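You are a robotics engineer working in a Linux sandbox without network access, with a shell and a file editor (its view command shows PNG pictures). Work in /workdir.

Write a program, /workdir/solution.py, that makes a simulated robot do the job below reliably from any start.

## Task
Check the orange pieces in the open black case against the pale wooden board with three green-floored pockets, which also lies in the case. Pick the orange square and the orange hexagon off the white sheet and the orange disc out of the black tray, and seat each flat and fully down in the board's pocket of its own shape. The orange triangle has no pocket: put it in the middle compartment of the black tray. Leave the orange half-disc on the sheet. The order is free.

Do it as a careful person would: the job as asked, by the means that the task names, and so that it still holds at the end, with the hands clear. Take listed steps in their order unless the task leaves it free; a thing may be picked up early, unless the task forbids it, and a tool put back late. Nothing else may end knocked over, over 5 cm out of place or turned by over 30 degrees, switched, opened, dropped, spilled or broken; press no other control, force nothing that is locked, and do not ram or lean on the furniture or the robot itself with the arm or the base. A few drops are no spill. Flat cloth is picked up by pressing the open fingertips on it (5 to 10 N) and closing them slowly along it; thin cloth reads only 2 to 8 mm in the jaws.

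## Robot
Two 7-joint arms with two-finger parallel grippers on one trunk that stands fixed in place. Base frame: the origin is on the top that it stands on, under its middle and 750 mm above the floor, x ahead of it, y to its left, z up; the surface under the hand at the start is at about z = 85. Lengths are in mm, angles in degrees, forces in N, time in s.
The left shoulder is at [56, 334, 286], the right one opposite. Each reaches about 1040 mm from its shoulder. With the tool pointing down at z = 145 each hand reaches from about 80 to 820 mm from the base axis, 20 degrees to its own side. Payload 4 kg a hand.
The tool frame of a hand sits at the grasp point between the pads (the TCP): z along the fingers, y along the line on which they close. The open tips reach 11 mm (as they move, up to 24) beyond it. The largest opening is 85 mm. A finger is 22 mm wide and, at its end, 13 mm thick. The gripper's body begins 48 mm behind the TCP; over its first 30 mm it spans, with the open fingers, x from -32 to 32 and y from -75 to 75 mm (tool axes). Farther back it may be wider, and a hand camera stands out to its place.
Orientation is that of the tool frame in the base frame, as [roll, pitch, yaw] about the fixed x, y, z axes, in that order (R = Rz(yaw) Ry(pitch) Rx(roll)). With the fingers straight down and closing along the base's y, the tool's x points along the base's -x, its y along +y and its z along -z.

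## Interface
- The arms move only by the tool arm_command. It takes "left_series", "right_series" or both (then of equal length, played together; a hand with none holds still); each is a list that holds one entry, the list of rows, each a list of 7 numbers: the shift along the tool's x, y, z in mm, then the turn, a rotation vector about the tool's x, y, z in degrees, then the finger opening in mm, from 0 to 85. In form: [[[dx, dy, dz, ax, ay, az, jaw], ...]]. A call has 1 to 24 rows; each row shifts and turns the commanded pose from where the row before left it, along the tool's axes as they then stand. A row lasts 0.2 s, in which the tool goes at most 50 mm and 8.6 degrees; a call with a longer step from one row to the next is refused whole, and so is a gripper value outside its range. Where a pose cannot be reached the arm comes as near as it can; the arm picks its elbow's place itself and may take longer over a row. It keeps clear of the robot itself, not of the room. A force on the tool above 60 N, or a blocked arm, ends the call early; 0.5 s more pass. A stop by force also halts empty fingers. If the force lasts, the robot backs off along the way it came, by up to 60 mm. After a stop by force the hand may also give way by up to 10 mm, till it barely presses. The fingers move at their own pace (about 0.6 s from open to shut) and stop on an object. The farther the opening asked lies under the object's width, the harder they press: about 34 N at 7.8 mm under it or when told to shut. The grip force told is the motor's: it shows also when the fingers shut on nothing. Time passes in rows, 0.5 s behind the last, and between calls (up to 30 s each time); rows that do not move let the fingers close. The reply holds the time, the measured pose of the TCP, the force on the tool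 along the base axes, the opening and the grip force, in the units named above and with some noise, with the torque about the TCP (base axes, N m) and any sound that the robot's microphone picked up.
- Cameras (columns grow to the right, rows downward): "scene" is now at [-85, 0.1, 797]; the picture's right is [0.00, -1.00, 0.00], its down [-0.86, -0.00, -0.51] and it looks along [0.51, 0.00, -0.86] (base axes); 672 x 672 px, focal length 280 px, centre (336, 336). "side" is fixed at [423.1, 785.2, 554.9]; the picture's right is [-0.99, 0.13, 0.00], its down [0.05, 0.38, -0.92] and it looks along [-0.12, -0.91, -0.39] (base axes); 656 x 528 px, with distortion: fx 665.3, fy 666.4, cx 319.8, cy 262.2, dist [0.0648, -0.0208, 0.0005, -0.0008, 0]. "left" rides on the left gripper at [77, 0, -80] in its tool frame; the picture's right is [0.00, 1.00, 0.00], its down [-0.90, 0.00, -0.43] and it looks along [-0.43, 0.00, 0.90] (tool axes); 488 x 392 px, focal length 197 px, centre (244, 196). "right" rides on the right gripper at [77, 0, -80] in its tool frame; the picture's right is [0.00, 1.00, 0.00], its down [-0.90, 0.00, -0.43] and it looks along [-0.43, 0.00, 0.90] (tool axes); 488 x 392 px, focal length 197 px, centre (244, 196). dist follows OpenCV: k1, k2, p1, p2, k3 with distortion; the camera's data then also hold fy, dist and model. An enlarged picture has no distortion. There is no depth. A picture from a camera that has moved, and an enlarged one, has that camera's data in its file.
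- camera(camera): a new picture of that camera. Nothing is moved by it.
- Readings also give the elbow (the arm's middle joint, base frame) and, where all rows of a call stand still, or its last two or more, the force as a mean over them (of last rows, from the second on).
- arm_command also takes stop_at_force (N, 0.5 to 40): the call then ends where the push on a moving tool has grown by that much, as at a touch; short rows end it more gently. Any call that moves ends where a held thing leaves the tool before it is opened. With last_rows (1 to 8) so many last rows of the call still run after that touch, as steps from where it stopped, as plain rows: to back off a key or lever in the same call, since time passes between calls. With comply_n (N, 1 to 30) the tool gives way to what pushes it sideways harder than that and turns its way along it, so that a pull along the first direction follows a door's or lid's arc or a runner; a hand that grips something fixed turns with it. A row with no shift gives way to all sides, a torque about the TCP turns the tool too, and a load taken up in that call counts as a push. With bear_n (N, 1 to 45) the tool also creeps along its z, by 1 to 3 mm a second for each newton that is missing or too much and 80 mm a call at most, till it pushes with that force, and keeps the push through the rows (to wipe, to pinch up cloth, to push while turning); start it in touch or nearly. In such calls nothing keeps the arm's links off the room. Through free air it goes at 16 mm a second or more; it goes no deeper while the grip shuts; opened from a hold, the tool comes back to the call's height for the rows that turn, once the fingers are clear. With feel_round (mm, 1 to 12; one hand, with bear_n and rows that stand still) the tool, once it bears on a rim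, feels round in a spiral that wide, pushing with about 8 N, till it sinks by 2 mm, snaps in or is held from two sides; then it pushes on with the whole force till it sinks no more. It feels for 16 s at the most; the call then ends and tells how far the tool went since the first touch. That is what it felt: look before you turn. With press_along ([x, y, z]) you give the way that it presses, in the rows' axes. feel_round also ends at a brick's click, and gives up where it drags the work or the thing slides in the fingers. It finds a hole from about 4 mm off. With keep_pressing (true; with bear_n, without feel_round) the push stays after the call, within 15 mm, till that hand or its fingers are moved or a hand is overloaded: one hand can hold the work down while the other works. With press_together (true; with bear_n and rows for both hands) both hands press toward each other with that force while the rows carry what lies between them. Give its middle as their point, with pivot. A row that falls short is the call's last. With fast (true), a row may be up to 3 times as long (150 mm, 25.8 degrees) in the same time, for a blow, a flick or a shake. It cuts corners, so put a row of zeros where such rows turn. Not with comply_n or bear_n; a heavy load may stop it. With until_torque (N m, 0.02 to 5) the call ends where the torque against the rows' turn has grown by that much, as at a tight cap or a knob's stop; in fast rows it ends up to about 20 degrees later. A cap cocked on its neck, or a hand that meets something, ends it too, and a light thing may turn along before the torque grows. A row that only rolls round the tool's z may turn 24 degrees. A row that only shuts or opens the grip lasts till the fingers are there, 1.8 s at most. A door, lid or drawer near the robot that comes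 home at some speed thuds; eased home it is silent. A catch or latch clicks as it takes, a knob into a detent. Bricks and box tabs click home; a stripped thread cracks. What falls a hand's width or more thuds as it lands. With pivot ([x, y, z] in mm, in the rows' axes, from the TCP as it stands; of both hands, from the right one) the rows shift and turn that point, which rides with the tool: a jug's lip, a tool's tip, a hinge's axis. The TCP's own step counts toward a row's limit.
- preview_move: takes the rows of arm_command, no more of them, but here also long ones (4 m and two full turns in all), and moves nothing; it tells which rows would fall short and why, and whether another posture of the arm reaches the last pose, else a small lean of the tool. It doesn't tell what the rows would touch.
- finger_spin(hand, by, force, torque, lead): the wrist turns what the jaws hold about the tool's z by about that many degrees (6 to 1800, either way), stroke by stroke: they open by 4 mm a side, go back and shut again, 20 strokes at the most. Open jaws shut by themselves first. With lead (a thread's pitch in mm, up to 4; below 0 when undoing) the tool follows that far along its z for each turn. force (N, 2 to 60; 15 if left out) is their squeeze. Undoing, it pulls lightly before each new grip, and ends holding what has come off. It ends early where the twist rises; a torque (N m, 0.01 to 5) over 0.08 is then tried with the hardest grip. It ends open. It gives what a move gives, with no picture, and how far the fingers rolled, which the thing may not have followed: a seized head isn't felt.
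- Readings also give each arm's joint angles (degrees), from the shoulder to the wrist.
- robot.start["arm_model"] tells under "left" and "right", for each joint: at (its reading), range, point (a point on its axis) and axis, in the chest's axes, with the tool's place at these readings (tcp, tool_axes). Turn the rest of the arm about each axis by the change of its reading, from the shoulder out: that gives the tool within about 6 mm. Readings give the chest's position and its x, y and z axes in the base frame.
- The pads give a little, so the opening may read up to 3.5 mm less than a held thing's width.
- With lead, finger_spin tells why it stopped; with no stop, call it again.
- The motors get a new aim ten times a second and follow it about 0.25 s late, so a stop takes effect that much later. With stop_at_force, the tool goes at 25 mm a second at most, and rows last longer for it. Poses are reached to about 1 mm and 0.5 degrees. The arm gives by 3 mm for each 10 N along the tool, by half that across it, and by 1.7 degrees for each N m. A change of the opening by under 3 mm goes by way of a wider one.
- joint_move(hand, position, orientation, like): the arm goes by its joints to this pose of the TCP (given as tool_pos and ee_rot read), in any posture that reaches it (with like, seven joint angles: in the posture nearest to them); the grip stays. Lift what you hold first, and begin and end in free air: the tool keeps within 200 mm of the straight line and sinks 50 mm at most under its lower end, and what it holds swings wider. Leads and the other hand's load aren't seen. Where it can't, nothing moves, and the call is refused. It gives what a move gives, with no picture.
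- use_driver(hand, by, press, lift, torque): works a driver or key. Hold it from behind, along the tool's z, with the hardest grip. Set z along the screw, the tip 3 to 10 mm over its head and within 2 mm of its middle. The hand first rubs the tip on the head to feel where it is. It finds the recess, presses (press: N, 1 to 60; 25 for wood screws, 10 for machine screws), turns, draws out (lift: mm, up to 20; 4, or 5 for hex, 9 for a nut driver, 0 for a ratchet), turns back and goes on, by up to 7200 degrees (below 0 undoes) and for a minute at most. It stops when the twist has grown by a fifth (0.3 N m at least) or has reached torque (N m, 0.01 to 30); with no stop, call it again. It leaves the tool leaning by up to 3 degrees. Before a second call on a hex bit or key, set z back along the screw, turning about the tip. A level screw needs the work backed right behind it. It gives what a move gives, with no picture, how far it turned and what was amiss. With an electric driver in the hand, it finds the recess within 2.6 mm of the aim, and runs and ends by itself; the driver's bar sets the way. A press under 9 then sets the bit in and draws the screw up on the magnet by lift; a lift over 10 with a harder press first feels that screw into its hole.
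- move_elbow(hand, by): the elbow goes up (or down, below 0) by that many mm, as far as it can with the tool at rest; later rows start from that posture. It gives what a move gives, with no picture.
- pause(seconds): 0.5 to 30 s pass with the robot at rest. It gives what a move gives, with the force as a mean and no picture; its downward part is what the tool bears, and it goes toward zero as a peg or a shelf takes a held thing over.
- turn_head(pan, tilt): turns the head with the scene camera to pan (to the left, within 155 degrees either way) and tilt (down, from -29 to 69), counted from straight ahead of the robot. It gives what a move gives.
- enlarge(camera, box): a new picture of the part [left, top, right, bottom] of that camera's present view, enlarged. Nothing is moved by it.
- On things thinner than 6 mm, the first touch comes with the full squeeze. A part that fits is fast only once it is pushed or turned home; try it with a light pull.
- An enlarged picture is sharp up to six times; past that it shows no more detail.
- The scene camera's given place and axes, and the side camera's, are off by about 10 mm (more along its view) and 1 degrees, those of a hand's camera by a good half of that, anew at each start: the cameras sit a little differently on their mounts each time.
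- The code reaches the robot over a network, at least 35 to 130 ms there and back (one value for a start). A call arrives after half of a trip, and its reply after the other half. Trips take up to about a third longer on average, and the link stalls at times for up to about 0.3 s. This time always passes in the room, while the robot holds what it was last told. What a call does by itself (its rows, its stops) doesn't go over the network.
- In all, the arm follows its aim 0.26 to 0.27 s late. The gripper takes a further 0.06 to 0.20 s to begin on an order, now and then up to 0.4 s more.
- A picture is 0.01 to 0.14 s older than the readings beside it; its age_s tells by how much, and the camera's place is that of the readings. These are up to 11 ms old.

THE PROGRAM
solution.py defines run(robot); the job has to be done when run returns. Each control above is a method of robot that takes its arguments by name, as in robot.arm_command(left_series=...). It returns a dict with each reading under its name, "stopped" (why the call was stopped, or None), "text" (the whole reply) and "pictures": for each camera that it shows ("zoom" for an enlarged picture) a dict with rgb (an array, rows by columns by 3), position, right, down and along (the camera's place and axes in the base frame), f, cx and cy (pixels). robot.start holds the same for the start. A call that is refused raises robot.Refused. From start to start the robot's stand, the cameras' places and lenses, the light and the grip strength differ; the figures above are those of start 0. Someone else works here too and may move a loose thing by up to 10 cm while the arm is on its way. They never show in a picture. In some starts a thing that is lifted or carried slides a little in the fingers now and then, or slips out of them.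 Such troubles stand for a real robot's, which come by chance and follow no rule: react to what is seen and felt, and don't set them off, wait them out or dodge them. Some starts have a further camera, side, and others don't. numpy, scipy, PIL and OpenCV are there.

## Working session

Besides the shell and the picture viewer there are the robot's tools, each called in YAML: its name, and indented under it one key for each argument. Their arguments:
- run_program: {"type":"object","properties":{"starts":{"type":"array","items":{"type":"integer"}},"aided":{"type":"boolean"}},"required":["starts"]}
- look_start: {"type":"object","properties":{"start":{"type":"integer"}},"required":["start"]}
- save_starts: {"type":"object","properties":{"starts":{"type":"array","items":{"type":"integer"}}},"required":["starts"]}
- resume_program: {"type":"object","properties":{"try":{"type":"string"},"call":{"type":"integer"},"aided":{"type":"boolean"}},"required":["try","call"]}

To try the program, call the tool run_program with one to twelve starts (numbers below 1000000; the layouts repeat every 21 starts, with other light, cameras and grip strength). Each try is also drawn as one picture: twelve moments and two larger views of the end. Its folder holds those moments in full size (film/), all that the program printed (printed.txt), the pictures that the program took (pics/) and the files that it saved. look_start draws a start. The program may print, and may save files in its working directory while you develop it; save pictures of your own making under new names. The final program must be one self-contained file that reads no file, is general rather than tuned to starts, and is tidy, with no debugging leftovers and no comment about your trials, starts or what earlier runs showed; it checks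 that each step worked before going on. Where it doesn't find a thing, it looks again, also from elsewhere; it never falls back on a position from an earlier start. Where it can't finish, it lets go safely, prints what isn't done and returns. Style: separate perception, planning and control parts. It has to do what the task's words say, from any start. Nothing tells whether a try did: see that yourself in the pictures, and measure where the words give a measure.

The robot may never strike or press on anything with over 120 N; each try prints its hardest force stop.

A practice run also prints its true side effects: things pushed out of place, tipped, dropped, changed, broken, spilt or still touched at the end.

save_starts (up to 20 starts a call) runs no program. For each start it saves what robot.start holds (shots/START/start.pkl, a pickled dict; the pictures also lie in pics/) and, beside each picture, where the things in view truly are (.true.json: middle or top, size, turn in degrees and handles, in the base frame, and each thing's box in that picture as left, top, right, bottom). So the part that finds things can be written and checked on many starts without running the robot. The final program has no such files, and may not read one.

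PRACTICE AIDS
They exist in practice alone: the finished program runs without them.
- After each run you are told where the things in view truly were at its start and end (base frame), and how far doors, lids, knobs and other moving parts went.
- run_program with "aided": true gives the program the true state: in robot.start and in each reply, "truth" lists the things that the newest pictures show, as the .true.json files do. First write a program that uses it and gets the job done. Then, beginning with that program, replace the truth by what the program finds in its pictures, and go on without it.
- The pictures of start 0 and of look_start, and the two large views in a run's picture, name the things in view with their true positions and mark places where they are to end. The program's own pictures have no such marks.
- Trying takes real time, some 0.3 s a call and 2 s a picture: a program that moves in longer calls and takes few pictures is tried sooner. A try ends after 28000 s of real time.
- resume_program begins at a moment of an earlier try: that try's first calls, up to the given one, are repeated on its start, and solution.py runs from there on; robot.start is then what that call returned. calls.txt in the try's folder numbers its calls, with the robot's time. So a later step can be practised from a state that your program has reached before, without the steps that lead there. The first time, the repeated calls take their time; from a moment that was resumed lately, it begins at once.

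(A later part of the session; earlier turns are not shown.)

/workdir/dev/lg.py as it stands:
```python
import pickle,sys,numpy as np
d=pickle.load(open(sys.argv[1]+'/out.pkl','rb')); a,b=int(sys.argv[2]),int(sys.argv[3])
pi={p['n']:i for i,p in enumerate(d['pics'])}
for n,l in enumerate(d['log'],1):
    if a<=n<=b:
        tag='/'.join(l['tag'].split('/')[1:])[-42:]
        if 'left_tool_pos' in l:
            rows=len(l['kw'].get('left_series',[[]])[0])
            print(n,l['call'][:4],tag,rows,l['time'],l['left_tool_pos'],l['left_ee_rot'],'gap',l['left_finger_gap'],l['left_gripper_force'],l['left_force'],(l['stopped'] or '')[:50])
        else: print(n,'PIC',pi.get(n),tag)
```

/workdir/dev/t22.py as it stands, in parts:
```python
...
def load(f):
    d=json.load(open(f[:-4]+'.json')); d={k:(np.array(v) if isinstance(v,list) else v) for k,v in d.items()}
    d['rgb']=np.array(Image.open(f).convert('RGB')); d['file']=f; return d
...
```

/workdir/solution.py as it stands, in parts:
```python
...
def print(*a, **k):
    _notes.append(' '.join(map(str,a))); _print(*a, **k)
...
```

run_program:
  starts: [44,56,57,58,59,60]

```text
start 44: the program ran to its end; ended at 356 s after 216 calls; force stops 0; side effects: orange triangle tipped; picture: runs/019_start44/film.png
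truly, at the start (base frame, mm): triangle piece middle [460.0, 55.0, 91.0], turned -90.0 degrees; sorting tray middle compartment top [568.0, 2.0, 88.0], turned -90.0 degrees; square piece middle [381.0, 25.0, 91.0], turned -123.0 degrees; shape board square pocket top [229.0, 90.0, 91.0], turned -90.0 degrees; disc piece middle [571.0, 69.0, 92.0], turned -90.0 degrees; shape board disc pocket top [229.0, 20.0, 91.0], turned -90.0 degrees; hexagon piece middle [349.0, -60.0, 91.0], turned -90.0 degrees; shape board hexagon pocket top [229.0, -50.0, 91.0], turned -90.0 degrees; dimmer knob middle [439.0, -177.0, 377.0], turned to 180.0 degrees (shut 0.0, open 270.0); light dimmer middle [422.0, -173.0, 377.0], turned to 0.0 degrees (shut 0.0, open 50.0); focus ring middle [400.0, 0.0, 526.0], turned to 0.0 degrees (shut -60.0, open 60.0); black thumb screw middle [378.0, -149.0, 104.0], turned to -0.0 degrees (shut 0.0, open 180.0); barrel plug middle [374.0, 272.0, 91.0], turned -93.0 degrees; black supply lead middle [390.0, 326.0, 111.0]; red supply lead middle [385.0, 327.0, 109.0]; ribbon cable middle [421.0, 336.0, 119.0], turned to 0.0 degrees (shut -70.0, open 70.0)
truly, at the end (base frame, mm): triangle piece middle [580.0, -8.0, 92.0], turned -114.0 degrees; sorting tray middle compartment top [568.0, 2.0, 88.0], turned -90.0 degrees; square piece middle [229.0, 91.0, 94.0], turned 90.0 degrees; shape board square pocket top [229.0, 90.0, 91.0], turned -90.0 degrees; disc piece middle [227.0, 20.0, 94.0], turned -96.0 degrees; shape board disc pocket top [229.0, 20.0, 91.0], turned -90.0 degrees; hexagon piece middle [228.0, -50.0, 94.0], turned -91.0 degrees; shape board hexagon pocket top [229.0, -50.0, 91.0], turned -90.0 degrees; barrel plug middle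 [374.0, 272.0, 91.0], turned -93.0 degrees; ribbon cable middle [428.0, 280.0, 92.0], turned to 0.0 degrees (shut -70.0, open 70.0); black supply lead middle [390.0, 326.0, 111.0]; red supply lead middle [385.0, 327.0, 109.0]; ribbon cable middle [421.0, 336.0, 119.0], turned to 0.0 degrees (shut -70.0, open 70.0); ribbon cable middle [436.0, 326.0, 107.0], turned to -0.0 degrees (shut -70.0, open 70.0); dimmer knob middle [439.0, -177.0, 377.0], turned to 180.0 degrees (shut 0.0, open 270.0); light dimmer middle [422.0, -173.0, 377.0], turned to 0.0 degrees (shut 0.0, open 50.0)
truly, parts that move: dimmer knob turns from 0 (shut) to 270 (open) degrees: 180 at the start, 180 to 180 on the way, 180 at the end; light dimmer turns from 0 (shut) to 50 (open) degrees: 0 at the start, 0 to 0 on the way, 0 at the end; focus ring turns from -60 (shut) to 60 (open) degrees: 0 at the start, 0 to 0 on the way, 0 at the end; black thumb screw turns from 0 (shut) to 180 (open) degrees: -0 at the start, -0 to -0 on the way, -0 at the end; ribbon cable turns from -70 (shut) to 70 (open) degrees: 0 at the start, 0 to 0 on the way, 0 at the end; ribbon cable turns from -70 (shut) to 70 (open) degrees: 0 at the start, 0 to 0 on the way, 0 at the end; ribbon cable turns from -70 (shut) to 70 (open) degrees: 0 at the start, 0 to 0 on the way, 0 at the end; ribbon cable turns from -70 (shut) to 70 (open) degrees: -0 at the start, -0 to -0 on the way, -0 at the end
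Looking again: the square is not where it was expected.
Looking again: the left arm was stopped: stopped in row 11 (left hand): the held thing left the tool; the commanded pose is now the measured one.
Looking again: the left arm was stopped: stopped in row 6 (left hand): the held thing left the tool; the commanded pose is now the measured one.
Done: all four pieces are in place, and the half-disc is on the sheet.
cpu 46 time 355.5 calls 216 pics 54

start 56: the program ran to its end; ended at 292 s after 175 calls; force stops 0; side effects: none; picture: runs/019_start56/film.png
truly, at the start (base frame, mm): triangle piece middle [460.0, 55.0, 91.0], turned -90.0 degrees; sorting tray middle compartment top [568.0, 2.0, 88.0], turned -90.0 degrees; square piece middle [381.0, 25.0, 91.0], turned -123.0 degrees; shape board square pocket top [229.0, 90.0, 91.0], turned -90.0 degrees; disc piece middle [571.0, 69.0, 92.0], turned -90.0 degrees; shape board disc pocket top [229.0, 20.0, 91.0], turned -90.0 degrees; hexagon piece middle [349.0, -60.0, 91.0], turned -90.0 degrees; shape board hexagon pocket top [229.0, -50.0, 91.0], turned -90.0 degrees; dimmer knob middle [439.0, -177.0, 377.0], turned to 180.0 degrees (shut 0.0, open 270.0); light dimmer middle [422.0, -173.0, 377.0], turned to 0.0 degrees (shut 0.0, open 50.0); focus ring middle [400.0, 0.0, 526.0], turned to 0.0 degrees (shut -60.0, open 60.0); black thumb screw middle [378.0, -149.0, 104.0], turned to -0.0 degrees (shut 0.0, open 180.0); ribbon cable middle [421.0, 336.0, 119.0], turned to 0.0 degrees (shut -70.0, open 70.0); black supply lead middle [390.0, 326.0, 111.0]; red supply lead middle [385.0, 327.0, 109.0]; ribbon cable middle [428.0, 280.0, 92.0], turned to 0.0 degrees (shut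 -70.0, open 70.0)
truly, at the end (base frame, mm): triangle piece middle [566.0, 0.0, 92.0], turned -88.0 degrees; sorting tray middle compartment top [568.0, 3.0, 88.0], turned -90.0 degrees; square piece middle [230.0, 90.0, 94.0], turned 180.0 degrees; shape board square pocket top [229.0, 89.0, 91.0], turned -90.0 degrees; disc piece middle [229.0, 19.0, 94.0], turned -34.0 degrees; shape board disc pocket top [229.0, 19.0, 91.0], turned -90.0 degrees; hexagon piece middle [228.0, -51.0, 94.0], turned -30.0 degrees; shape board hexagon pocket top [229.0, -51.0, 91.0], turned -90.0 degrees; barrel plug middle [374.0, 272.0, 91.0], turned -93.0 degrees; dimmer knob middle [439.0, -177.0, 377.0], turned to 180.0 degrees (shut 0.0, open 270.0); ribbon cable middle [428.0, 280.0, 92.0], turned to 0.0 degrees (shut -70.0, open 70.0); black supply lead middle [390.0, 326.0, 111.0]; light dimmer middle [422.0, -173.0, 377.0], turned to 0.0 degrees (shut 0.0, open 50.0); red supply lead middle [385.0, 327.0, 109.0]; ribbon cable middle [421.0, 336.0, 119.0], turned to 0.0 degrees (shut -70.0, open 70.0); ribbon cable middle [436.0, 326.0, 107.0], turned to -0.0 degrees (shut -70.0, open 70.0)
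truly, parts that move: dimmer knob turns from 0 (shut) to 270 (open) degrees: 180 at the start, 180 to 180 on the way, 180 at the end; light dimmer turns from 0 (shut) to 50 (open) degrees: 0 at the start, 0 to 0 on the way, 0 at the end; focus ring turns from -60 (shut) to 60 (open) degrees: 0 at the start, 0 to 0 on the way, 0 at the end; black thumb screw turns from 0 (shut) to 180 (open) degrees: -0 at the start, -0 to -0 on the way, -0 at the end; ribbon cable turns from -70 (shut) to 70 (open) degrees: 0 at the start, 0 to 0 on the way, 0 at the end; ribbon cable turns from -70 (shut) to 70 (open) degrees: 0 at the start, 0 to 0 on the way, 0 at the end; ribbon cable turns from -70 (shut) to 70 (open) degrees: -0 at the start, -0 to -0 on the way, -0 at the end; carrying handle turns from 0 (shut) to 90 (open) degrees: -0 at the start, -0 to -0 on the way, -0 at the end
Looking again: the left arm was stopped: stopped in row 5 (left hand): the held thing left the tool; the commanded pose is now the measured one.
Done: all four pieces are in place, and the half-disc is on the sheet.
cpu 34 time 292.0 calls 175 pics 46

start 57: the program ran to its end; ended at 260 s after 168 calls; force stops 0; side effects: none; picture: runs/019_start57/film.png
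truly, at the start (base frame, mm): triangle piece middle [460.0, 55.0, 91.0], turned -90.0 degrees; sorting tray middle compartment top [568.0, 2.0, 88.0], turned -90.0 degrees; square piece middle [381.0, 25.0, 91.0], turned -123.0 degrees; shape board square pocket top [229.0, 90.0, 91.0], turned -90.0 degrees; disc piece middle [571.0, 69.0, 92.0], turned -90.0 degrees; shape board disc pocket top [229.0, 20.0, 91.0], turned -90.0 degrees; hexagon piece middle [349.0, -60.0, 91.0], turned -90.0 degrees; shape board hexagon pocket top [229.0, -50.0, 91.0], turned -90.0 degrees; dimmer knob middle [439.0, -177.0, 377.0], turned to 180.0 degrees (shut 0.0, open 270.0); light dimmer middle [422.0, -173.0, 377.0], turned to 0.0 degrees (shut 0.0, open 50.0); ribbon cable middle [421.0, 336.0, 119.0], turned to 0.0 degrees (shut -70.0, open 70.0); ribbon cable middle [436.0, 326.0, 107.0], turned to -0.0 degrees (shut -70.0, open 70.0); ribbon cable middle [450.0, 371.0, 121.0], turned to 0.0 degrees (shut -70.0, open 70.0); black supply lead middle [390.0, 326.0, 111.0]; ribbon cable middle [428.0, 280.0, 92.0], turned to 0.0 degrees (shut -70.0, open 70.0); red supply lead middle [385.0, 327.0, 109.0]
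truly, at the end (base frame, mm): triangle piece middle [569.0, -2.0, 92.0], turned -58.0 degrees; sorting tray middle compartment top [568.0, 2.0, 88.0], turned -90.0 degrees; square piece middle [228.0, 91.0, 94.0], turned 180.0 degrees; shape board square pocket top [229.0, 90.0, 91.0], turned -90.0 degrees; disc piece middle [231.0, 19.0, 94.0], turned -32.0 degrees; shape board disc pocket top [229.0, 20.0, 91.0], turned -90.0 degrees; hexagon piece middle [227.0, -50.0, 94.0], turned -90.0 degrees; shape board hexagon pocket top [229.0, -50.0, 91.0], turned -90.0 degrees; barrel plug middle [374.0, 272.0, 91.0], turned -93.0 degrees; ribbon cable middle [428.0, 280.0, 92.0], turned to 0.0 degrees (shut -70.0, open 70.0); black supply lead middle [390.0, 326.0, 111.0]; red supply lead middle [385.0, 327.0, 109.0]; ribbon cable middle [421.0, 336.0, 119.0], turned to 0.0 degrees (shut -70.0, open 70.0); ribbon cable middle [436.0, 326.0, 107.0], turned to -0.0 degrees (shut -70.0, open 70.0); dimmer knob middle [439.0, -177.0, 377.0], turned to 180.0 degrees (shut 0.0, open 270.0); light dimmer middle [422.0, -173.0, 377.0], turned to 0.0 degrees (shut 0.0, open 50.0)
truly, parts that move: dimmer knob turns from 0 (shut) to 270 (open) degrees: 180 at the start, 180 to 180 on the way, 180 at the end; light dimmer turns from 0 (shut) to 50 (open) degrees: 0 at the start, 0 to 0 on the way, 0 at the end; ribbon cable turns from -70 (shut) to 70 (open) degrees: 0 at the start, 0 to 0 on the way, 0 at the end; ribbon cable turns from -70 (shut) to 70 (open) degrees: -0 at the start, -0 to -0 on the way, -0 at the end; ribbon cable turns from -70 (shut) to 70 (open) degrees: 0 at the start, 0 to 0 on the way, 0 at the end; ribbon cable turns from -70 (shut) to 70 (open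) degrees: 0 at the start, 0 to 0 on the way, 0 at the end; carrying handle turns from 0 (shut) to 90 (open) degrees: -0 at the start, -0 to -0 on the way, -0 at the end; left latch lever turns from 0 (shut) to 110 (open) degrees: -0 at the start, -0 to -0 on the way, -0 at the end
Done: all four pieces are in place, and the half-disc is on the sheet.
cpu 28 time 259.9 calls 168 pics 41

start 58: the program ran to its end; ended at 305 s after 188 calls; force stops 0; side effects: none; picture: runs/019_start58/film.png
truly, at the start (base frame, mm): triangle piece middle [460.0, 55.0, 91.0], turned -90.0 degrees; sorting tray middle compartment top [568.0, 2.0, 88.0], turned -90.0 degrees; square piece middle [381.0, 25.0, 91.0], turned -123.0 degrees; shape board square pocket top [229.0, 90.0, 91.0], turned -90.0 degrees; disc piece middle [571.0, 69.0, 92.0], turned -90.0 degrees; shape board disc pocket top [229.0, 20.0, 91.0], turned -90.0 degrees; hexagon piece middle [349.0, -60.0, 91.0], turned -90.0 degrees; shape board hexagon pocket top [229.0, -50.0, 91.0], turned -90.0 degrees; dimmer knob middle [439.0, -177.0, 377.0], turned to 180.0 degrees (shut 0.0, open 270.0); light dimmer middle [422.0, -173.0, 377.0], turned to 0.0 degrees (shut 0.0, open 50.0); black thumb screw middle [378.0, -149.0, 104.0], turned to -0.0 degrees (shut 0.0, open 180.0); focus ring middle [400.0, 0.0, 526.0], turned to 0.0 degrees (shut -60.0, open 60.0); ribbon cable middle [421.0, 336.0, 119.0], turned to 0.0 degrees (shut -70.0, open 70.0); black supply lead middle [390.0, 326.0, 111.0]; semicircle piece middle [437.0, -24.0, 91.0], turned 37.0 degrees; red supply lead middle [385.0, 327.0, 109.0]
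truly, at the end (base frame, mm): triangle piece middle [566.0, -2.0, 92.0], turned -89.0 degrees; sorting tray middle compartment top [568.0, 2.0, 88.0], turned -90.0 degrees; square piece middle [228.0, 90.0, 94.0], turned 180.0 degrees; shape board square pocket top [229.0, 90.0, 91.0], turned -90.0 degrees; disc piece middle [229.0, 20.0, 94.0], turned -33.0 degrees; shape board disc pocket top [229.0, 20.0, 91.0], turned -90.0 degrees; hexagon piece middle [228.0, -50.0, 94.0], turned -90.0 degrees; shape board hexagon pocket top [229.0, -50.0, 91.0], turned -90.0 degrees; barrel plug middle [374.0, 272.0, 91.0], turned -93.0 degrees; ribbon cable middle [428.0, 280.0, 92.0], turned to 0.0 degrees (shut -70.0, open 70.0); black supply lead middle [390.0, 326.0, 111.0]; dimmer knob middle [439.0, -177.0, 377.0], turned to 180.0 degrees (shut 0.0, open 270.0); red supply lead middle [385.0, 327.0, 109.0]; ribbon cable middle [421.0, 336.0, 119.0], turned to 0.0 degrees (shut -70.0, open 70.0); ribbon cable middle [436.0, 326.0, 107.0], turned to -0.0 degrees (shut -70.0, open 70.0); light dimmer middle [422.0, -173.0, 377.0], turned to 0.0 degrees (shut 0.0, open 50.0)
truly, parts that move: dimmer knob turns from 0 (shut) to 270 (open) degrees: 180 at the start, 180 to 180 on the way, 180 at the end; light dimmer turns from 0 (shut) to 50 (open) degrees: 0 at the start, 0 to 0 on the way, 0 at the end; black thumb screw turns from 0 (shut) to 180 (open) degrees: -0 at the start, -0 to -0 on the way, -0 at the end; focus ring turns from -60 (shut) to 60 (open) degrees: 0 at the start, 0 to 0 on the way, 0 at the end; ribbon cable turns from -70 (shut) to 70 (open) degrees: 0 at the start, 0 to 0 on the way, 0 at the end; ribbon cable turns from -70 (shut) to 70 (open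) degrees: 0 at the start, 0 to 0 on the way, 0 at the end; ribbon cable turns from -70 (shut) to 70 (open) degrees: 0 at the start, 0 to 0 on the way, 0 at the end; ribbon cable turns from -70 (shut) to 70 (open) degrees: -0 at the start, -0 to -0 on the way, -0 at the end
Looking again: the left arm was stopped: stopped in row 8 (left hand): the held thing left the tool; the commanded pose is now the measured one.
Done: all four pieces are in place, and the half-disc is on the sheet.
cpu 38 time 304.8 calls 188 pics 51

start 59: the program ran to its end; ended at 385 s after 240 calls; force stops 0; side effects: orange triangle tipped; picture: runs/019_start59/film.png
truly, at the start (base frame, mm): triangle piece middle [460.0, 55.0, 91.0], turned -90.0 degrees; sorting tray middle compartment top [568.0, 2.0, 88.0], turned -90.0 degrees; square piece middle [381.0, 25.0, 91.0], turned -123.0 degrees; shape board square pocket top [229.0, 90.0, 91.0], turned -90.0 degrees; disc piece middle [571.0, 69.0, 92.0], turned -90.0 degrees; shape board disc pocket top [229.0, 20.0, 91.0], turned -90.0 degrees; hexagon piece middle [349.0, -60.0, 91.0], turned -90.0 degrees; shape board hexagon pocket top [229.0, -50.0, 91.0], turned -90.0 degrees; dimmer knob middle [439.0, -177.0, 377.0], turned to 180.0 degrees (shut 0.0, open 270.0); light dimmer middle [422.0, -173.0, 377.0], turned to 0.0 degrees (shut 0.0, open 50.0); ribbon cable middle [421.0, 336.0, 119.0], turned to 0.0 degrees (shut -70.0, open 70.0); focus ring middle [400.0, 0.0, 526.0], turned to 0.0 degrees (shut -60.0, open 60.0); black supply lead middle [390.0, 326.0, 111.0]; red supply lead middle [385.0, 327.0, 109.0]; case monitor middle [708.0, 76.0, 318.0], turned to -0.0 degrees (shut 0.0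, open 24.0); ribbon cable middle [428.0, 280.0, 92.0], turned to 0.0 degrees (shut -70.0, open 70.0)
truly, at the end (base frame, mm): triangle piece middle [563.0, 5.0, 92.0], turned 148.0 degrees; sorting tray middle compartment top [567.0, 2.0, 88.0], turned -90.0 degrees; square piece middle [229.0, 90.0, 94.0], turned 179.0 degrees; shape board square pocket top [229.0, 90.0, 91.0], turned -90.0 degrees; disc piece middle [228.0, 20.0, 94.0], turned -93.0 degrees; shape board disc pocket top [229.0, 20.0, 91.0], turned -90.0 degrees; hexagon piece middle [228.0, -51.0, 94.0], turned -90.0 degrees; shape board hexagon pocket top [229.0, -50.0, 91.0], turned -90.0 degrees; barrel plug middle [374.0, 272.0, 91.0], turned -93.0 degrees; ribbon cable middle [428.0, 280.0, 92.0], turned to 0.0 degrees (shut -70.0, open 70.0); black supply lead middle [390.0, 326.0, 111.0]; red supply lead middle [385.0, 327.0, 109.0]; ribbon cable middle [421.0, 336.0, 119.0], turned to 0.0 degrees (shut -70.0, open 70.0); ribbon cable middle [436.0, 326.0, 107.0], turned to -0.0 degrees (shut -70.0, open 70.0); dimmer knob middle [439.0, -177.0, 377.0], turned to 180.0 degrees (shut 0.0, open 270.0); light dimmer middle [422.0, -173.0, 377.0], turned to 0.0 degrees (shut 0.0, open 50.0)
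truly, parts that move: dimmer knob turns from 0 (shut) to 270 (open) degrees: 180 at the start, 180 to 180 on the way, 180 at the end; light dimmer turns from 0 (shut) to 50 (open) degrees: 0 at the start, 0 to 0 on the way, 0 at the end; ribbon cable turns from -70 (shut) to 70 (open) degrees: 0 at the start, 0 to 0 on the way, 0 at the end; focus ring turns from -60 (shut) to 60 (open) degrees: 0 at the start, 0 to 0 on the way, 0 at the end; case monitor turns from 0 (shut) to 24 (open) degrees: -0 at the start, -0 to -0 on the way, -0 at the end; ribbon cable turns from -70 (shut) to 70 (open) degrees: 0 at the start, 0 to 0 on the way, 0 at the end; ribbon cable turns from -70 (shut) to 70 (open) degrees: -0 at the start, -0 to -0 on the way, -0 at the end; carrying handle turns from 0 (shut) to 90 (open) degrees: -0 at the start, -0 to -0 on the way, -0 at the end
Looking again: the left arm was stopped: stopped in row 15 (left hand): the held thing left the tool; the commanded pose is now the measured one.
Looking again: the left arm was stopped: stopped in row 8 (left hand): the held thing left the tool; the commanded pose is now the measured one.
Looking again: the left arm was stopped: stopped in row 8 (left hand): the held thing left the tool; the commanded pose is now the measured one.
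Done: all four pieces are in place, and the half-disc is on the sheet.
cpu 53 time 385.1 calls 240 pics 59

start 60: the program ran to its end; ended at 316 s after 196 calls; force stops 0; side effects: none; picture: runs/019_start60/film.png
truly, at the start (base frame, mm): triangle piece middle [460.0, 55.0, 91.0], turned -90.0 degrees; sorting tray middle compartment top [568.0, 2.0, 88.0], turned -90.0 degrees; square piece middle [381.0, 25.0, 91.0], turned -123.0 degrees; shape board square pocket top [229.0, 90.0, 91.0], turned -90.0 degrees; disc piece middle [571.0, 69.0, 92.0], turned -90.0 degrees; shape board disc pocket top [229.0, 20.0, 91.0], turned -90.0 degrees; hexagon piece middle [349.0, -60.0, 91.0], turned -90.0 degrees; shape board hexagon pocket top [229.0, -50.0, 91.0], turned -90.0 degrees; light dimmer middle [422.0, -173.0, 377.0], turned to 0.0 degrees (shut 0.0, open 50.0); focus ring middle [400.0, 0.0, 526.0], turned to 0.0 degrees (shut -60.0, open 60.0); black sorting tray middle [568.0, 2.0, 101.0], turned -90.0 degrees; black thumb screw middle [378.0, -149.0, 104.0], turned to -0.0 degrees (shut 0.0, open 180.0); semicircle piece middle [437.0, -24.0, 91.0], turned 37.0 degrees; case monitor middle [708.0, 76.0, 318.0], turned to -0.0 degrees (shut 0.0, open 24.0); white sheet middle [399.0, 0.0, 87.0], turned -90.0 degrees; barrel plug middle [374.0, 272.0, 91.0], turned -93.0 degrees
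truly, at the end (base frame, mm): triangle piece middle [567.0, -4.0, 92.0], turned -91.0 degrees; sorting tray middle compartment top [567.0, 2.0, 88.0], turned -90.0 degrees; square piece middle [229.0, 90.0, 94.0], turned 180.0 degrees; shape board square pocket top [229.0, 90.0, 91.0], turned -90.0 degrees; disc piece middle [230.0, 20.0, 94.0], turned -32.0 degrees; shape board disc pocket top [229.0, 20.0, 91.0], turned -90.0 degrees; hexagon piece middle [228.0, -51.0, 94.0], turned -90.0 degrees; shape board hexagon pocket top [229.0, -50.0, 91.0], turned -90.0 degrees; barrel plug middle [374.0, 272.0, 91.0], turned -93.0 degrees; ribbon cable middle [428.0, 280.0, 92.0], turned to 0.0 degrees (shut -70.0, open 70.0); black supply lead middle [390.0, 326.0, 111.0]; red supply lead middle [385.0, 327.0, 109.0]; ribbon cable middle [421.0, 336.0, 119.0], turned to 0.0 degrees (shut -70.0, open 70.0); ribbon cable middle [436.0, 326.0, 107.0], turned to -0.0 degrees (shut -70.0, open 70.0); light dimmer middle [422.0, -173.0, 377.0], turned to 0.0 degrees (shut 0.0, open 50.0); ribbon cable middle [450.0, 371.0, 121.0], turned to 0.0 degrees (shut -70.0, open 70.0)
truly, parts that move: light dimmer turns from 0 (shut) to 50 (open) degrees: 0 at the start, 0 to 0 on the way, 0 at the end; focus ring turns from -60 (shut) to 60 (open) degrees: 0 at the start, 0 to 0 on the way, 0 at the end; black thumb screw turns from 0 (shut) to 180 (open) degrees: -0 at the start, -0 to -0 on the way, -0 at the end; case monitor turns from 0 (shut) to 24 (open) degrees: -0 at the start, -0 to -0 on the way, -0 at the end; ribbon cable turns from -70 (shut) to 70 (open) degrees: 0 at the start, 0 to 0 on the way, 0 at the end; ribbon cable turns from -70 (shut) to 70 (open) degrees: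 -0 at the start, -0 to -0 on the way, -0 at the end; ribbon cable turns from -70 (shut) to 70 (open) degrees: 0 at the start, 0 to 0 on the way, 0 at the end; ribbon cable turns from -70 (shut) to 70 (open) degrees: 0 at the start, 0 to 0 on the way, 0 at the end
Looking again: the fingers did not get hold of the triangle.
Done: all four pieces are in place, and the half-disc is on the sheet.
cpu 41 time 316.0 calls 196 pics 46
```

```bash
cd /workdir && for s in 44 56 58 59; do d=runs/019_start$s; echo "== $d"; python3 dev/lg.py $d 0 600 | grep -B4 "held thing left" | cut -c1-165; grep -n "triangle \[\|GRASP\|Looking\|SLIDE" $d/notes.txt | grep -v "look " | cut -c1-110; done
```

```text
== runs/019_start44
133 arm_ work_a_round/move/pick/shift 1 218.4 [456.4, 64.1, 113.9] [-180.0, -10.2, -120.0] gap 42.0 0.0 [0.3, -0.2, 0.9] 
134 arm_ work_a_round/move/pick/squeeze/grip 1 220.2 [456.5, 64.0, 114.0] [-180.0, -10.2, -120.0] gap 32.0 20.6 [0.4, 0.3, 0.2] 
135 arm_ work_a_round/move/pick/rise/follow 5 221.8 [456.4, 63.7, 123.3] [-180.0, -10.2, -120.0] gap 32.0 20.1 [0.2, -0.3, 0.1] 
136 PIC 33 ork_a_round/move/pick/look_at_load/look_at
137 arm_ _a_round/move/put/bring_over/travel/follow 15 225.2 [559.5, 7.7, 147.8] [179.5, -10.0, -120.0] gap 23.8 0.0 [0.1, 0.6, -0.3] stopped in row 11 (left hand): 
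--
164 PIC 39 ork_a_round/move/pick/look_at_load/look_at
165 arm_ ve/put/bring_over/try_travel/travel/follow 13 272.2 [476.5, 68.2, 124.2] [-179.9, -9.8, -89.4] gap 40.9 20.2 [0.0, 0.3, -0.6] 
166 arm_ _a_round/move/put/bring_over/travel/follow 15 276.3 [350.4, 46.6, 130.1] [-179.9, -9.8, -89.4] gap 40.9 20.4 [0.5, 0.3, -0.3] 
167 move ng_over/travel/swing_elbow_out/raise_elbow 0 277.5 [350.2, 46.5, 129.9] [-179.9, -9.8, -89.4] gap 40.9 20.5 [-0.3, -0.3, -0.1] 
168 arm_ _a_round/move/put/bring_over/travel/follow 9 279.2 [286.9, 31.8, 134.0] [-179.8, -9.8, -89.4] gap 33.2 0.0 [0.8, 0.3, -0.3] stopped in row 6 (left hand): th
6: 48/13    triangle [460.1  60.1  93. ] 89.9 0.0 False
11: 48/13  GRASP square 237.08 -20 0 10 0.0
13:Looking again: the square is not where it was expected.
20: 66/18    triangle [459.7  60.2  93.1] 90.02 0.0 False
22: 66/18  GRASP square 323.6 -10 0 10 0.0
34: 98/25  GRASP hexagon 329.86 -20 0 10 0.0
44:122/31  GRASP triangle 240.02 -10 0 10 0.0
49:Looking again: the left arm was stopped: stopped in row 11 (left hand): the held thing left the tool; the c
53:154/37    triangle [581.8  -2.9  93. ] 65.96 0.0 True
58:154/37  GRASP disc 270.42 0 2 7 24.09
63:Looking again: the left arm was stopped: stopped in row 6 (left hand): the held thing left the tool; the co
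67:181/43    triangle [581.7  -3.1  93. ] 66.23 0.0 True
72:181/43  GRASP disc 180.42 10 0 10 0.0
85:215/53    triangle [581.4  -3.   93. ] 65.99 0.0 True
== runs/019_start56
77 arm_ work_a_round/move/pick/settle/shift 1 130.2 [347.8, -59.4, 116.4] [180.0, -20.0, -29.7] gap 48.5 0.0 [-0.3, -0.3, -0.6] 
78 arm_ work_a_round/move/pick/touch_down/shift 6 131.9 [347.6, -60.1, 111.7] [180.0, -20.0, -29.7] gap 48.5 0.2 [-0.2, 0.5, 0.8] stopped in row 6 (left hand): the f
79 arm_ work_a_round/move/pick/shift 1 132.8 [348.5, -59.7, 113.7] [180.0, -20.0, -29.7] gap 48.5 0.0 [0.8, 0.9, 0.5] 
80 arm_ work_a_round/move/pick/squeeze/grip 1 134.3 [347.7, -59.8, 113.8] [-180.0, -20.0, -30.1] gap 37.9 35.2 [-0.1, -0.1, 0.0] 
81 arm_ work_a_round/move/pick/rise/follow 5 136.7 [347.0, -61.2, 125.2] [-180.0, -20.0, -30.0] gap 29.9 0.0 [0.0, 0.5, 0.2] stopped in row 5 (left hand): the held t
9: 45/13    triangle [459.2  60.3  92.8] 90.12 0.0 False
11: 45/13  GRASP square 237.12 -20 0 10 0.0
21: 67/19  GRASP hexagon 330.1 -20 0 10 0.0
25:Looking again: the left arm was stopped: stopped in row 5 (left hand): the held thing left the tool; the co
31: 96/24    triangle [459.3  60.2  92.8] 90.06 0.0 False
34: 96/24  GRASP hexagon 270.44 -25 0 10 0.0
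44:116/30  GRASP triangle 240.06 -10 0 10 0.0
53:137/35  GRASP disc 270.55 0 2 7 23.1
67:174/45    triangle [565.1   5.3  92.8] 91.75 0.0 True
== runs/019_start58
75 arm_ work_a_round/move/pick/shift 1 123.7 [349.2, -58.8, 113.7] [179.9, -20.4, -29.5] gap 48.1 0.1 [0.3, -0.3, -0.1] 
76 arm_ work_a_round/move/pick/squeeze/grip 1 125.4 [349.2, -58.8, 113.8] [179.9, -20.4, -29.5] gap 38.0 42.2 [0.0, 1.2, 0.5] 
77 arm_ work_a_round/move/pick/rise/follow 5 127.0 [349.1, -59.2, 126.4] [179.9, -20.4, -29.5] gap 38.0 41.9 [0.1, 0.0, 0.6] 
78 PIC 21 ork_a_round/move/pick/look_at_load/look_at
79 arm_ _a_round/move/put/bring_over/travel/follow 8 129.9 [227.0, -48.1, 128.1] [-179.8, -20.3, -30.1] gap 30.0 0.0 [-0.3, 0.1, 0.4] stopped in row 8 (left hand): t
7: 44/13    triangle [459.3  59.8  93.1] 90.04 0.0 False
11: 44/13  GRASP square 237.02 -20 0 10 0.0
21: 64/19  GRASP hexagon 330.05 -20 0 10 0.0
26:Looking again: the left arm was stopped: stopped in row 8 (left hand): the held thing left the tool; the co
33: 94/25    triangle [460.1  59.8  93.8] 90.55 3.73 False
38:107/29    triangle [459.8  59.8  93.1] 90.21 0.0 False
39:107/29  GRASP hexagon 209.24 0 0 10 0.0
49:130/35  GRASP triangle 240.21 -10 0 10 0.0
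58:149/40  GRASP disc 270.55 0 2 7 25.66
71:187/50    triangle [565.4   3.4  93.2] 90.67 0.0 True
== runs/019_start59
53 arm_ work_a_round/move/pick/shift 1 90.9 [380.7, 26.2, 113.1] [-179.9, -19.9, -122.9] gap 51.2 0.0 [0.0, 0.1, -0.5] 
54 arm_ work_a_round/move/pick/squeeze/grip 1 92.5 [380.7, 26.1, 113.2] [-179.9, -19.9, -122.9] gap 41.2 36.7 [0.4, -0.1, 0.2] 
55 arm_ work_a_round/move/pick/rise/follow 5 94.1 [380.4, 26.7, 126.2] [179.7, -20.2, -122.8] gap 41.2 37.1 [-0.2, -0.4, 0.6] 
56 PIC 15 ork_a_round/move/pick/look_at_load/look_at
57 arm_ _a_round/move/put/bring_over/travel/follow 15 98.5 [229.1, 89.3, 125.9] [-180.0, -19.5, 179.6] gap 32.8 0.1 [0.4, 0.5, -0.6] stopped in row 15 (left hand): t
--
138 arm_ work_a_round/move/pick/squeeze/grip 1 218.7 [456.2, 65.3, 113.8] [-179.9, -9.8, -120.0] gap 31.9 36.9 [0.5, 0.0, 0.2] 
139 arm_ work_a_round/move/pick/rise/follow 5 220.3 [456.9, 65.0, 124.0] [-179.9, -9.8, -120.0] gap 31.9 36.6 [-0.3, -0.7, 0.6] 
140 PIC 33 ork_a_round/move/pick/look_at_load/look_at
141 arm_ _a_round/move/put/bring_over/travel/follow 12 223.9 [498.6, 121.5, 149.8] [179.8, -10.1, -120.0] gap 31.9 37.1 [0.0, 0.0, 0.2] 
142 arm_ _a_round/move/put/bring_over/travel/follow 17 226.1 [522.8, 76.6, 146.7] [-179.9, -9.8, -108.8] gap 24.1 0.1 [-0.2, -0.2, -0.4] stopped in row 8 (left hand)
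--
185 arm_ work_a_round/move/pick/rise/follow 8 294.6 [569.2, 70.6, 146.9] [180.0, 0.0, -89.3] gap 40.6 37.3 [0.4, -0.3, -0.3] 
186 PIC 44 ork_a_round/move/pick/look_at_load/look_at
187 arm_ ve/put/bring_over/try_travel/travel/follow 13 298.3 [476.5, 70.0, 122.0] [-179.8, -10.1, -89.3] gap 40.6 36.9 [-0.2, 0.0, -0.3] 
188 arm_ _a_round/move/put/bring_over/travel/follow 15 302.4 [351.1, 44.7, 129.7] [179.8, -9.6, -89.1] gap 40.6 36.8 [0.5, -1.0, 0.1] 
189 arm_ _a_round/move/put/bring_over/travel/follow 9 304.5 [250.3, 26.1, 134.3] [-179.9, -9.9, -89.3] gap 32.9 0.0 [0.1, -0.1, 0.7] stopped in row 8 (left hand): th
10: 45/13    triangle [459.6  60.1  93. ] 90.15 0.0 False
11: 45/13  GRASP square 237.06 -20 0 10 0.0
16:Looking again: the left arm was stopped: stopped in row 15 (left hand): the held thing left the tool; the c
24: 76/19    triangle [459.7  60.4  93.1] 90.12 0.0 False
25: 76/19  GRASP square 186.14 0 0 10 0.72
35: 97/25  GRASP hexagon 330.07 -20 0 10 0.0
45:126/31  GRASP triangle 240.12 -10 0 10 0.0
50:Looking again: the left arm was stopped: stopped in row 8 (left hand): the held thing left the tool; the co
58:158/37    triangle [459.8  58.6  93.1] 61.38 0.0 False
59:158/37  GRASP triangle 271.38 -10 0 10 0.0
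68:176/42  GRASP disc 270.47 0 2 7 24.04
73:Looking again: the left arm was stopped: stopped in row 8 (left hand): the held thing left the tool; the co
78:202/48    triangle [567.3   2.2  93. ] 87.84 0.0 True
82:202/48  GRASP disc 180.47 10 0 10 0.0
96:239/58    triangle [567.2   2.1  93. ] 88.0 0.0 True
```

```bash
cd /workdir && d=runs/019_start60; grep -n -B6 -A22 "did not get hold" $d/notes.txt | cut -c1-130; python3 dev/lg.py $d 85 112 | cut -c1-190
```

```text
29-103/24     look hexagon [227.2 -50.7  97.9] -0.07 0.34 1.0
30-103/24     down True [1.3 0.2 1.6] -0.44
31-106/25     look hexagon [227.8 -51.2  95.8] -0.22 0.02 1.0
32-106/25  GRASP triangle 240.2 -10 0 10 0.0
33-113/26     look triangle [461.6  57.2  92.8] 90.04 0.01 1.0
34-113/26     floor 87.86 88.02 [ 1.1 -0.2  0.9]
35:Looking again: the fingers did not get hold of the triangle.
36-127/28  board [228.5  19.7  94.6] -0.03 0.85
37-131/29  sheet [400.1  -3.1  88.4] 0.3 1.0
38-134/30  tray [567.1   1.4 116.9] 0.59
39-134/30    disc [570.5  68.4  92.9] -4.16 0.0 False
40-134/30    hexagon [227.9 -51.3  95.8] -0.3 0.0 True
41-134/30    triangle [455.   59.8  92.7] 93.52 0.0 False
42-134/30    half-disc [438.3 -27.   92.9] 127.26 0.0 False
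43-134/30    square [228.6  89.7  95.9] -0.0 0.0 True
44-134/30  GRASP triangle 303.52 -10 0 10 0.0
45-138/31     look triangle [455.4  60.   92.7] 93.64 0.0 1.0
46-138/31     floor 87.86 88.02 [0.4 0.7 0.8]
47-138/31     gap 32.0 31.65 [0.4, 0.2, 0.2] [ 0.3  0.6 -0.4]
48-146/32     look triangle [455.5  58.1 103.9] 93.53 0.17 1.0
49-150/33     look triangle [567.7   2.9 117.9] 90.43 0.26 1.0
50-153/34     look triangle [566.6   0.3  93.7] 90.49 0.58 1.0
51-153/34     down True [ 0.4  1.1 -0.8] -13.41
52-156/35     look triangle [567.6   1.2  92.9] 88.88 0.01 1.0
53-156/35  GRASP disc 270.59 0 2 7 24.28
54-159/36     look disc [570.9  69.   92.9] 1.12 0.01 0.9
55-159/36     floor 87.86 89.08 [ 0.5 -0.7 -0.1]
56-159/36     gap 40.9 41.02 [0.2, -0.2, 0.5] [ 0.9 -1.8 -0. ]
57-167/37     look disc [566.4  69.3 127.6] 3.61 0.35 1.0
85 arm_ work_a_round/move/pick/squeeze/grip 1 142.0 [349.9, -63.2, 113.5] [179.9, -19.9, -29.8] gap 38.0 29.5 [0.0, 0.8, -0.4] 
86 arm_ work_a_round/move/pick/rise/follow 5 143.6 [349.5, -63.6, 125.7] [179.9, -19.9, -29.8] gap 38.0 29.5 [0.0, 0.0, -0.9] 
87 PIC 20 ork_a_round/move/pick/look_at_load/look_at
88 arm_ _a_round/move/put/bring_over/travel/follow 8 146.1 [228.2, -48.5, 131.4] [-179.9, -19.0, -29.9] gap 38.0 29.1 [-0.9, 0.5, 0.2] 
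89 PIC 21 d/move/put/bring_over/look_at_load/look_at
90 PIC 22 work_a_round/move/put
91 arm_ work_a_round/move/put/settle/follow 5 148.0 [228.5, -48.4, 122.0] [-179.9, -19.0, -30.4] gap 38.0 29.3 [0.4, 0.3, 0.8] 
92 arm_ work_a_round/move/put/settle/shift 1 148.8 [228.9, -50.0, 124.7] [-179.9, -19.0, -30.4] gap 38.0 29.8 [-0.9, -0.6, 0.8] 
93 arm_ work_a_round/move/put/settle/shift 1 149.6 [227.8, -50.2, 124.6] [-179.9, -19.0, -30.4] gap 38.0 29.0 [0.9, -0.3, 0.1] 
94 arm_ work_a_round/move/put/touch_down/shift 9 151.4 [227.2, -51.4, 119.5] [-179.9, -19.0, -30.4] gap 38.0 29.5 [1.3, 0.8, 0.7] stopped in row 6 (left hand): the force on the too
95 PIC 23 work_a_round/move/put/look_at_load/look_at
96 arm_ work_a_round/move/put/rise/follow 5 153.5 [228.0, -50.6, 128.6] [-179.9, -19.0, -30.4] gap 38.0 29.3 [-0.5, -0.4, 0.0] 
97 arm_ work_a_round/move/put/settle/follow 4 155.0 [228.2, -50.8, 125.0] [-179.9, -19.0, -30.4] gap 38.0 29.6 [1.2, -0.7, -0.4] 
98 arm_ work_a_round/move/put/settle/shift 1 155.8 [228.2, -50.8, 124.2] [-179.9, -19.0, -30.4] gap 38.0 29.1 [0.3, 0.5, -0.5] 
99 arm_ work_a_round/move/put/settle/shift 1 156.6 [227.9, -49.6, 123.9] [-179.9, -19.0, -30.4] gap 38.0 29.3 [0.5, -0.7, -0.1] 
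100 arm_ work_a_round/move/put/settle/shift 1 157.4 [229.2, -49.7, 124.1] [-179.9, -19.0, -30.4] gap 38.0 29.3 [-0.5, -0.1, -0.4] 
101 arm_ work_a_round/move/put/settle/shift 1 158.2 [228.0, -49.9, 124.0] [-179.9, -19.0, -30.4] gap 38.0 29.3 [-0.5, -0.5, 0.6] 
102 arm_ work_a_round/move/put/touch_down/shift 9 160.0 [226.9, -50.3, 119.6] [-179.9, -19.0, -30.4] gap 38.0 28.8 [-0.1, 1.2, 0.7] stopped in row 6 (left hand): the force on the too
103 PIC 24 work_a_round/move/put/look_at_load/look_at
104 arm_ work_a_round/move/put/let_go/grip 1 161.2 [227.0, -50.4, 119.6] [-179.9, -19.0, -30.4] gap 46.2 0.0 [-0.4, 0.0, -0.1] 
105 arm_ work_a_round/move/put/let_go/rise/follow 5 162.8 [229.0, -49.7, 133.0] [-179.9, -19.0, -30.4] gap 46.2 0.0 [-0.8, 1.2, -0.9] 
106 PIC 25 work_a_round/move/put/look_at
107 arm_ work_a_round/move/pick/grip 1 166.9 [228.8, -49.8, 133.8] [-179.9, -19.0, -30.4] gap 41.8 0.1 [0.0, -0.6, -0.4] 
108 move ve/pick/travel/swing_elbow_out/raise_elbow 0 168.4 [228.6, -49.9, 133.0] [-179.9, -18.9, -30.4] gap 41.8 0.0 [0.2, 0.3, 0.1] 
109 arm_ work_a_round/move/pick/travel/follow 13 171.6 [309.0, -10.3, 127.2] [-179.9, -19.9, -79.9] gap 41.8 0.0 [-1.0, 0.2, -0.4] 
110 move ve/pick/travel/swing_elbow_out/raise_elbow 0 173.3 [309.0, -10.2, 127.2] [-179.8, -19.9, -79.9] gap 41.8 0.1 [-0.1, -0.4, 1.1] 
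111 arm_ work_a_round/move/pick/travel/follow 12 176.4 [456.2, 65.5, 126.5] [179.8, -10.4, -119.4] gap 41.8 0.1 [0.1, 1.0, 0.4] 
112 move ound/move/pick/swing_elbow_out/raise_elbow 0 177.7 [456.2, 65.5, 126.7] [179.8, -10.3, -119.4] gap 41.8 0.1 [0.0, 0.6, -0.4] 
```

```bash
cd /workdir && python3 dev/lg.py runs/019_start60 112 122 | cut -c1-200; for x in 017_start39 017_start41 017_start32; do echo == $x; grep -A9 "held thing" runs/$x/notes.txt | grep "Looking\|triangle \[\|disc \[" | grep -v half | cut -c1-100; done; cat runs/016_start22/printed.txt; grep -n "" runs/016_start22/calls.txt | sed -n 1,3p
```

```text
112 move ound/move/pick/swing_elbow_out/raise_elbow 0 177.7 [456.2, 65.5, 126.7] [179.8, -10.3, -119.4] gap 41.8 0.1 [0.0, 0.6, -0.4] 
113 PIC 26 work_a_round/move/pick/look_at
114 arm_ work_a_round/move/pick/settle/follow 5 179.4 [457.9, 59.9, 118.0] [-179.8, -10.0, -120.0] gap 41.8 0.0 [0.0, -0.3, 0.8] 
115 arm_ work_a_round/move/pick/settle/shift 1 180.2 [457.6, 61.5, 115.9] [-179.8, -10.0, -120.0] gap 41.8 0.1 [0.0, 0.0, -0.8] 
116 arm_ work_a_round/move/pick/touch_down/shift 6 181.9 [456.7, 61.4, 111.8] [-179.9, -10.0, -120.0] gap 41.8 0.1 [0.0, 0.4, -0.1] stopped in row 5 (left hand): the force on the too
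117 arm_ work_a_round/move/pick/shift 1 182.7 [456.4, 61.7, 114.2] [-179.8, -10.0, -120.0] gap 41.8 0.0 [-0.3, 0.3, -0.5] 
118 arm_ work_a_round/move/pick/squeeze/grip 1 184.7 [457.4, 61.8, 117.5] [-179.8, -9.9, -120.2] gap 23.8 0.3 [-0.2, 0.2, 2.1] stopped in row 1 (left hand): the held thing left 
119 arm_ recover/grip 1 185.7 [457.4, 61.8, 117.4] [-179.8, -9.9, -120.2] gap 31.7 0.0 [0.7, -0.5, -0.4] 
120 arm_ recover/rise/follow 6 187.5 [457.0, 61.7, 132.4] [-179.7, -9.9, -120.2] gap 31.7 0.1 [0.5, 0.1, -0.1] 
121 arm_ urvey/pictures_of/try_travel/travel/follow 8 189.8 [343.5, 74.7, 172.5] [-180.0, -15.0, -105.1] gap 31.7 0.1 [-0.5, 0.7, -0.2] 
122 arm_ urvey/pictures_of/try_travel/travel/follow 8 192.1 [227.9, 88.1, 207.4] [179.9, -19.9, -90.1] gap 31.7 0.0 [0.4, 0.1, 0.5] 
== 017_start39
Looking again: the left arm was stopped: stopped in row 15 (left hand): the held thing left the tool
 80/21    disc [570.8  68.1  92.9] 8.57 0.0 False
 80/21    triangle [459.2  59.6  93. ] 89.9 0.0 False
Looking again: the left arm was stopped: stopped in row 4 (left hand): the held thing left the tool;
180/47    disc [570.8  68.6  92.9] -2.31 0.0 False
180/47    triangle [484.4  37.5  92.9] 79.32 0.0 False
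== 017_start41
Looking again: the left arm was stopped: stopped in row 5 (left hand): the held thing left the tool;
128/32    disc [570.6  68.5  92.9] 3.9 0.0 False
128/32    triangle [450.1  62.   91.4] 113.35 0.21 False
== 017_start32
Looking again: the left arm was stopped: stopped in row 1 (left hand): the held thing left the tool;
147/40    triangle [565.7   0.9  92.7] 90.27 0.0 True
147/40    disc [568.9  66.9  92.7] 3.44 0.0 False
Looking again: the left arm was stopped: stopped in row 5 (left hand): the held thing left the tool; the commanded pose is now the measured one.
Looking again: the hexagon is not where it was expected.
Looking again: the left arm was stopped: stopped in row 11 (left hand): the held thing left the tool; the commanded pose is now the measured one.
Done: all four pieces are in place, and the half-disc is on the sheet.
1:1 0.2 s camera
2:2 3.6 s joint_move
3:3 6.1 s joint_move
```

```bash
cd /workdir && cat > dev/replay.py <<'E'
"""usage: replay.py run first last jaw -> solution.py that repeats the calls first..last with another jaw value"""
import sys,pickle
run,a,b,jaw=sys.argv[1],int(sys.argv[2]),int(sys.argv[3]),float(sys.argv[4])
d=pickle.load(open(f'/workdir/runs/{run}/out.pkl','rb'))
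calls=[]
for l in d['log'][a-1:b]:
    kw=dict(l['kw'])
    if 'left_series' in kw: kw['left_series']=[[r[:6]+[jaw] for r in kw['left_series'][0]]]
    calls.append((l['call'],kw,l.get('time')))
open('/workdir/solution.py','w').write(f'''
calls={calls!r}
def run(robot):
    for name,kw,t in calls:
        r=getattr(robot,name)(**kw)
        if 'left_tool_pos' in r:
            print(name,t,r['time'],r['left_tool_pos'],r['left_finger_gap'],r['left_gripper_force'],(r['stopped'] or '')[:60])
            if r['stopped']: break
    robot.pause(seconds=1)
    robot.camera(camera='left')
''')
E
python3 dev/replay.py 019_start44 134 137 29.7; sed -n 130,138p runs/019_start44/calls.txt
```

```text
130 214.9 s arm_command
131 215.7 s arm_command
132 217.7 s arm_command
133 218.4 s arm_command
134 220.2 s arm_command
135 221.8 s arm_command
136 221.8 s enlarge
137 225.2 s arm_command
138 226.1 s arm_command
```

resume_program:
  try: "019_start44"
  call: 133

```text
start 44: the program ran to its end; ended at 226 s after 6 calls; force stops 0; side effects: orange triangle tipped; picture: runs/020_start44/film.png
truly, at the start (base frame, mm): triangle piece middle [460.0, 55.0, 91.0], turned -90.0 degrees; sorting tray middle compartment top [568.0, 2.0, 88.0], turned -90.0 degrees; square piece middle [381.0, 25.0, 91.0], turned -123.0 degrees; shape board square pocket top [229.0, 90.0, 91.0], turned -90.0 degrees; disc piece middle [571.0, 69.0, 92.0], turned -90.0 degrees; shape board disc pocket top [229.0, 20.0, 91.0], turned -90.0 degrees; hexagon piece middle [349.0, -60.0, 91.0], turned -90.0 degrees; shape board hexagon pocket top [229.0, -50.0, 91.0], turned -90.0 degrees; dimmer knob middle [439.0, -177.0, 377.0], turned to 180.0 degrees (shut 0.0, open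 270.0); light dimmer middle [422.0, -173.0, 377.0], turned to 0.0 degrees (shut 0.0, open 50.0); focus ring middle [400.0, 0.0, 526.0], turned to 0.0 degrees (shut -60.0, open 60.0); black thumb screw middle [378.0, -149.0, 104.0], turned to -0.0 degrees (shut 0.0, open 180.0); barrel plug middle [374.0, 272.0, 91.0], turned -93.0 degrees; black supply lead middle [390.0, 326.0, 111.0]; red supply lead middle [385.0, 327.0, 109.0]; ribbon cable middle [421.0, 336.0, 119.0], turned to 0.0 degrees (shut -70.0, open 70.0)
truly, at the end (base frame, mm): triangle piece middle [583.0, -7.0, 92.0], turned -131.0 degrees; sorting tray middle compartment top [568.0, 2.0, 88.0], turned -90.0 degrees; square piece middle [229.0, 91.0, 94.0], turned 90.0 degrees; shape board square pocket top [229.0, 90.0, 91.0], turned -90.0 degrees; disc piece middle [571.0, 69.0, 92.0], turned -90.0 degrees; shape board disc pocket top [229.0, 20.0, 91.0], turned -90.0 degrees; hexagon piece middle [228.0, -50.0, 94.0], turned -91.0 degrees; shape board hexagon pocket top [229.0, -50.0, 91.0], turned -90.0 degrees; black sorting tray middle [568.0, 2.0, 101.0], turned -90.0 degrees; semicircle piece middle [437.0, -24.0, 91.0], turned 37.0 degrees; white sheet middle [399.0, 0.0, 87.0], turned -90.0 degrees; dimmer knob middle [439.0, -177.0, 377.0], turned to 180.0 degrees (shut 0.0, open 270.0); case monitor middle [708.0, 76.0, 318.0], turned to -0.0 degrees (shut 0.0, open 24.0); light dimmer middle [422.0, -173.0, 377.0], turned to 0.0 degrees (shut 0.0, open 50.0); black thumb screw middle [378.0, -149.0, 104.0], turned to -0.0 degrees (shut 0.0, open 180.0); ribbon cable middle [428.0, 280.0, 92.0], turned to 0.0 degrees (shut -70.0, open 70.0)
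truly, parts that move: dimmer knob turns from 0 (shut) to 270 (open) degrees: 180 at the start, 180 to 180 on the way, 180 at the end; light dimmer turns from 0 (shut) to 50 (open) degrees: 0 at the start, 0 to 0 on the way, 0 at the end; focus ring turns from -60 (shut) to 60 (open) degrees: 0 at the start, 0 to 0 on the way, 0 at the end; black thumb screw turns from 0 (shut) to 180 (open) degrees: -0 at the start, -0 to -0 on the way, -0 at the end; ribbon cable turns from -70 (shut) to 70 (open) degrees: 0 at the start, 0 to 0 on the way, 0 at the end; ribbon cable turns from -70 (shut) to 70 (open) degrees: 0 at the start, 0 to 0 on the way, 0 at the end; ribbon cable turns from -70 (shut) to 70 (open) degrees: 0 at the start, 0 to 0 on the way, 0 at the end; ribbon cable turns from -70 (shut) to 70 (open) degrees: -0 at the start, -0 to -0 on the way, -0 at the end
arm_command 220.2 219.5 [456.0, 64.4, 114.0] 32.0 5.4 
arm_command 221.8 221.1 [456.3, 63.3, 123.6] 32.0 5.9 
arm_command 225.2 223.9 [562.7, 7.3, 148.1] 29.0 0.0 stopped in row 12 (left hand): the held thing left the tool;
```

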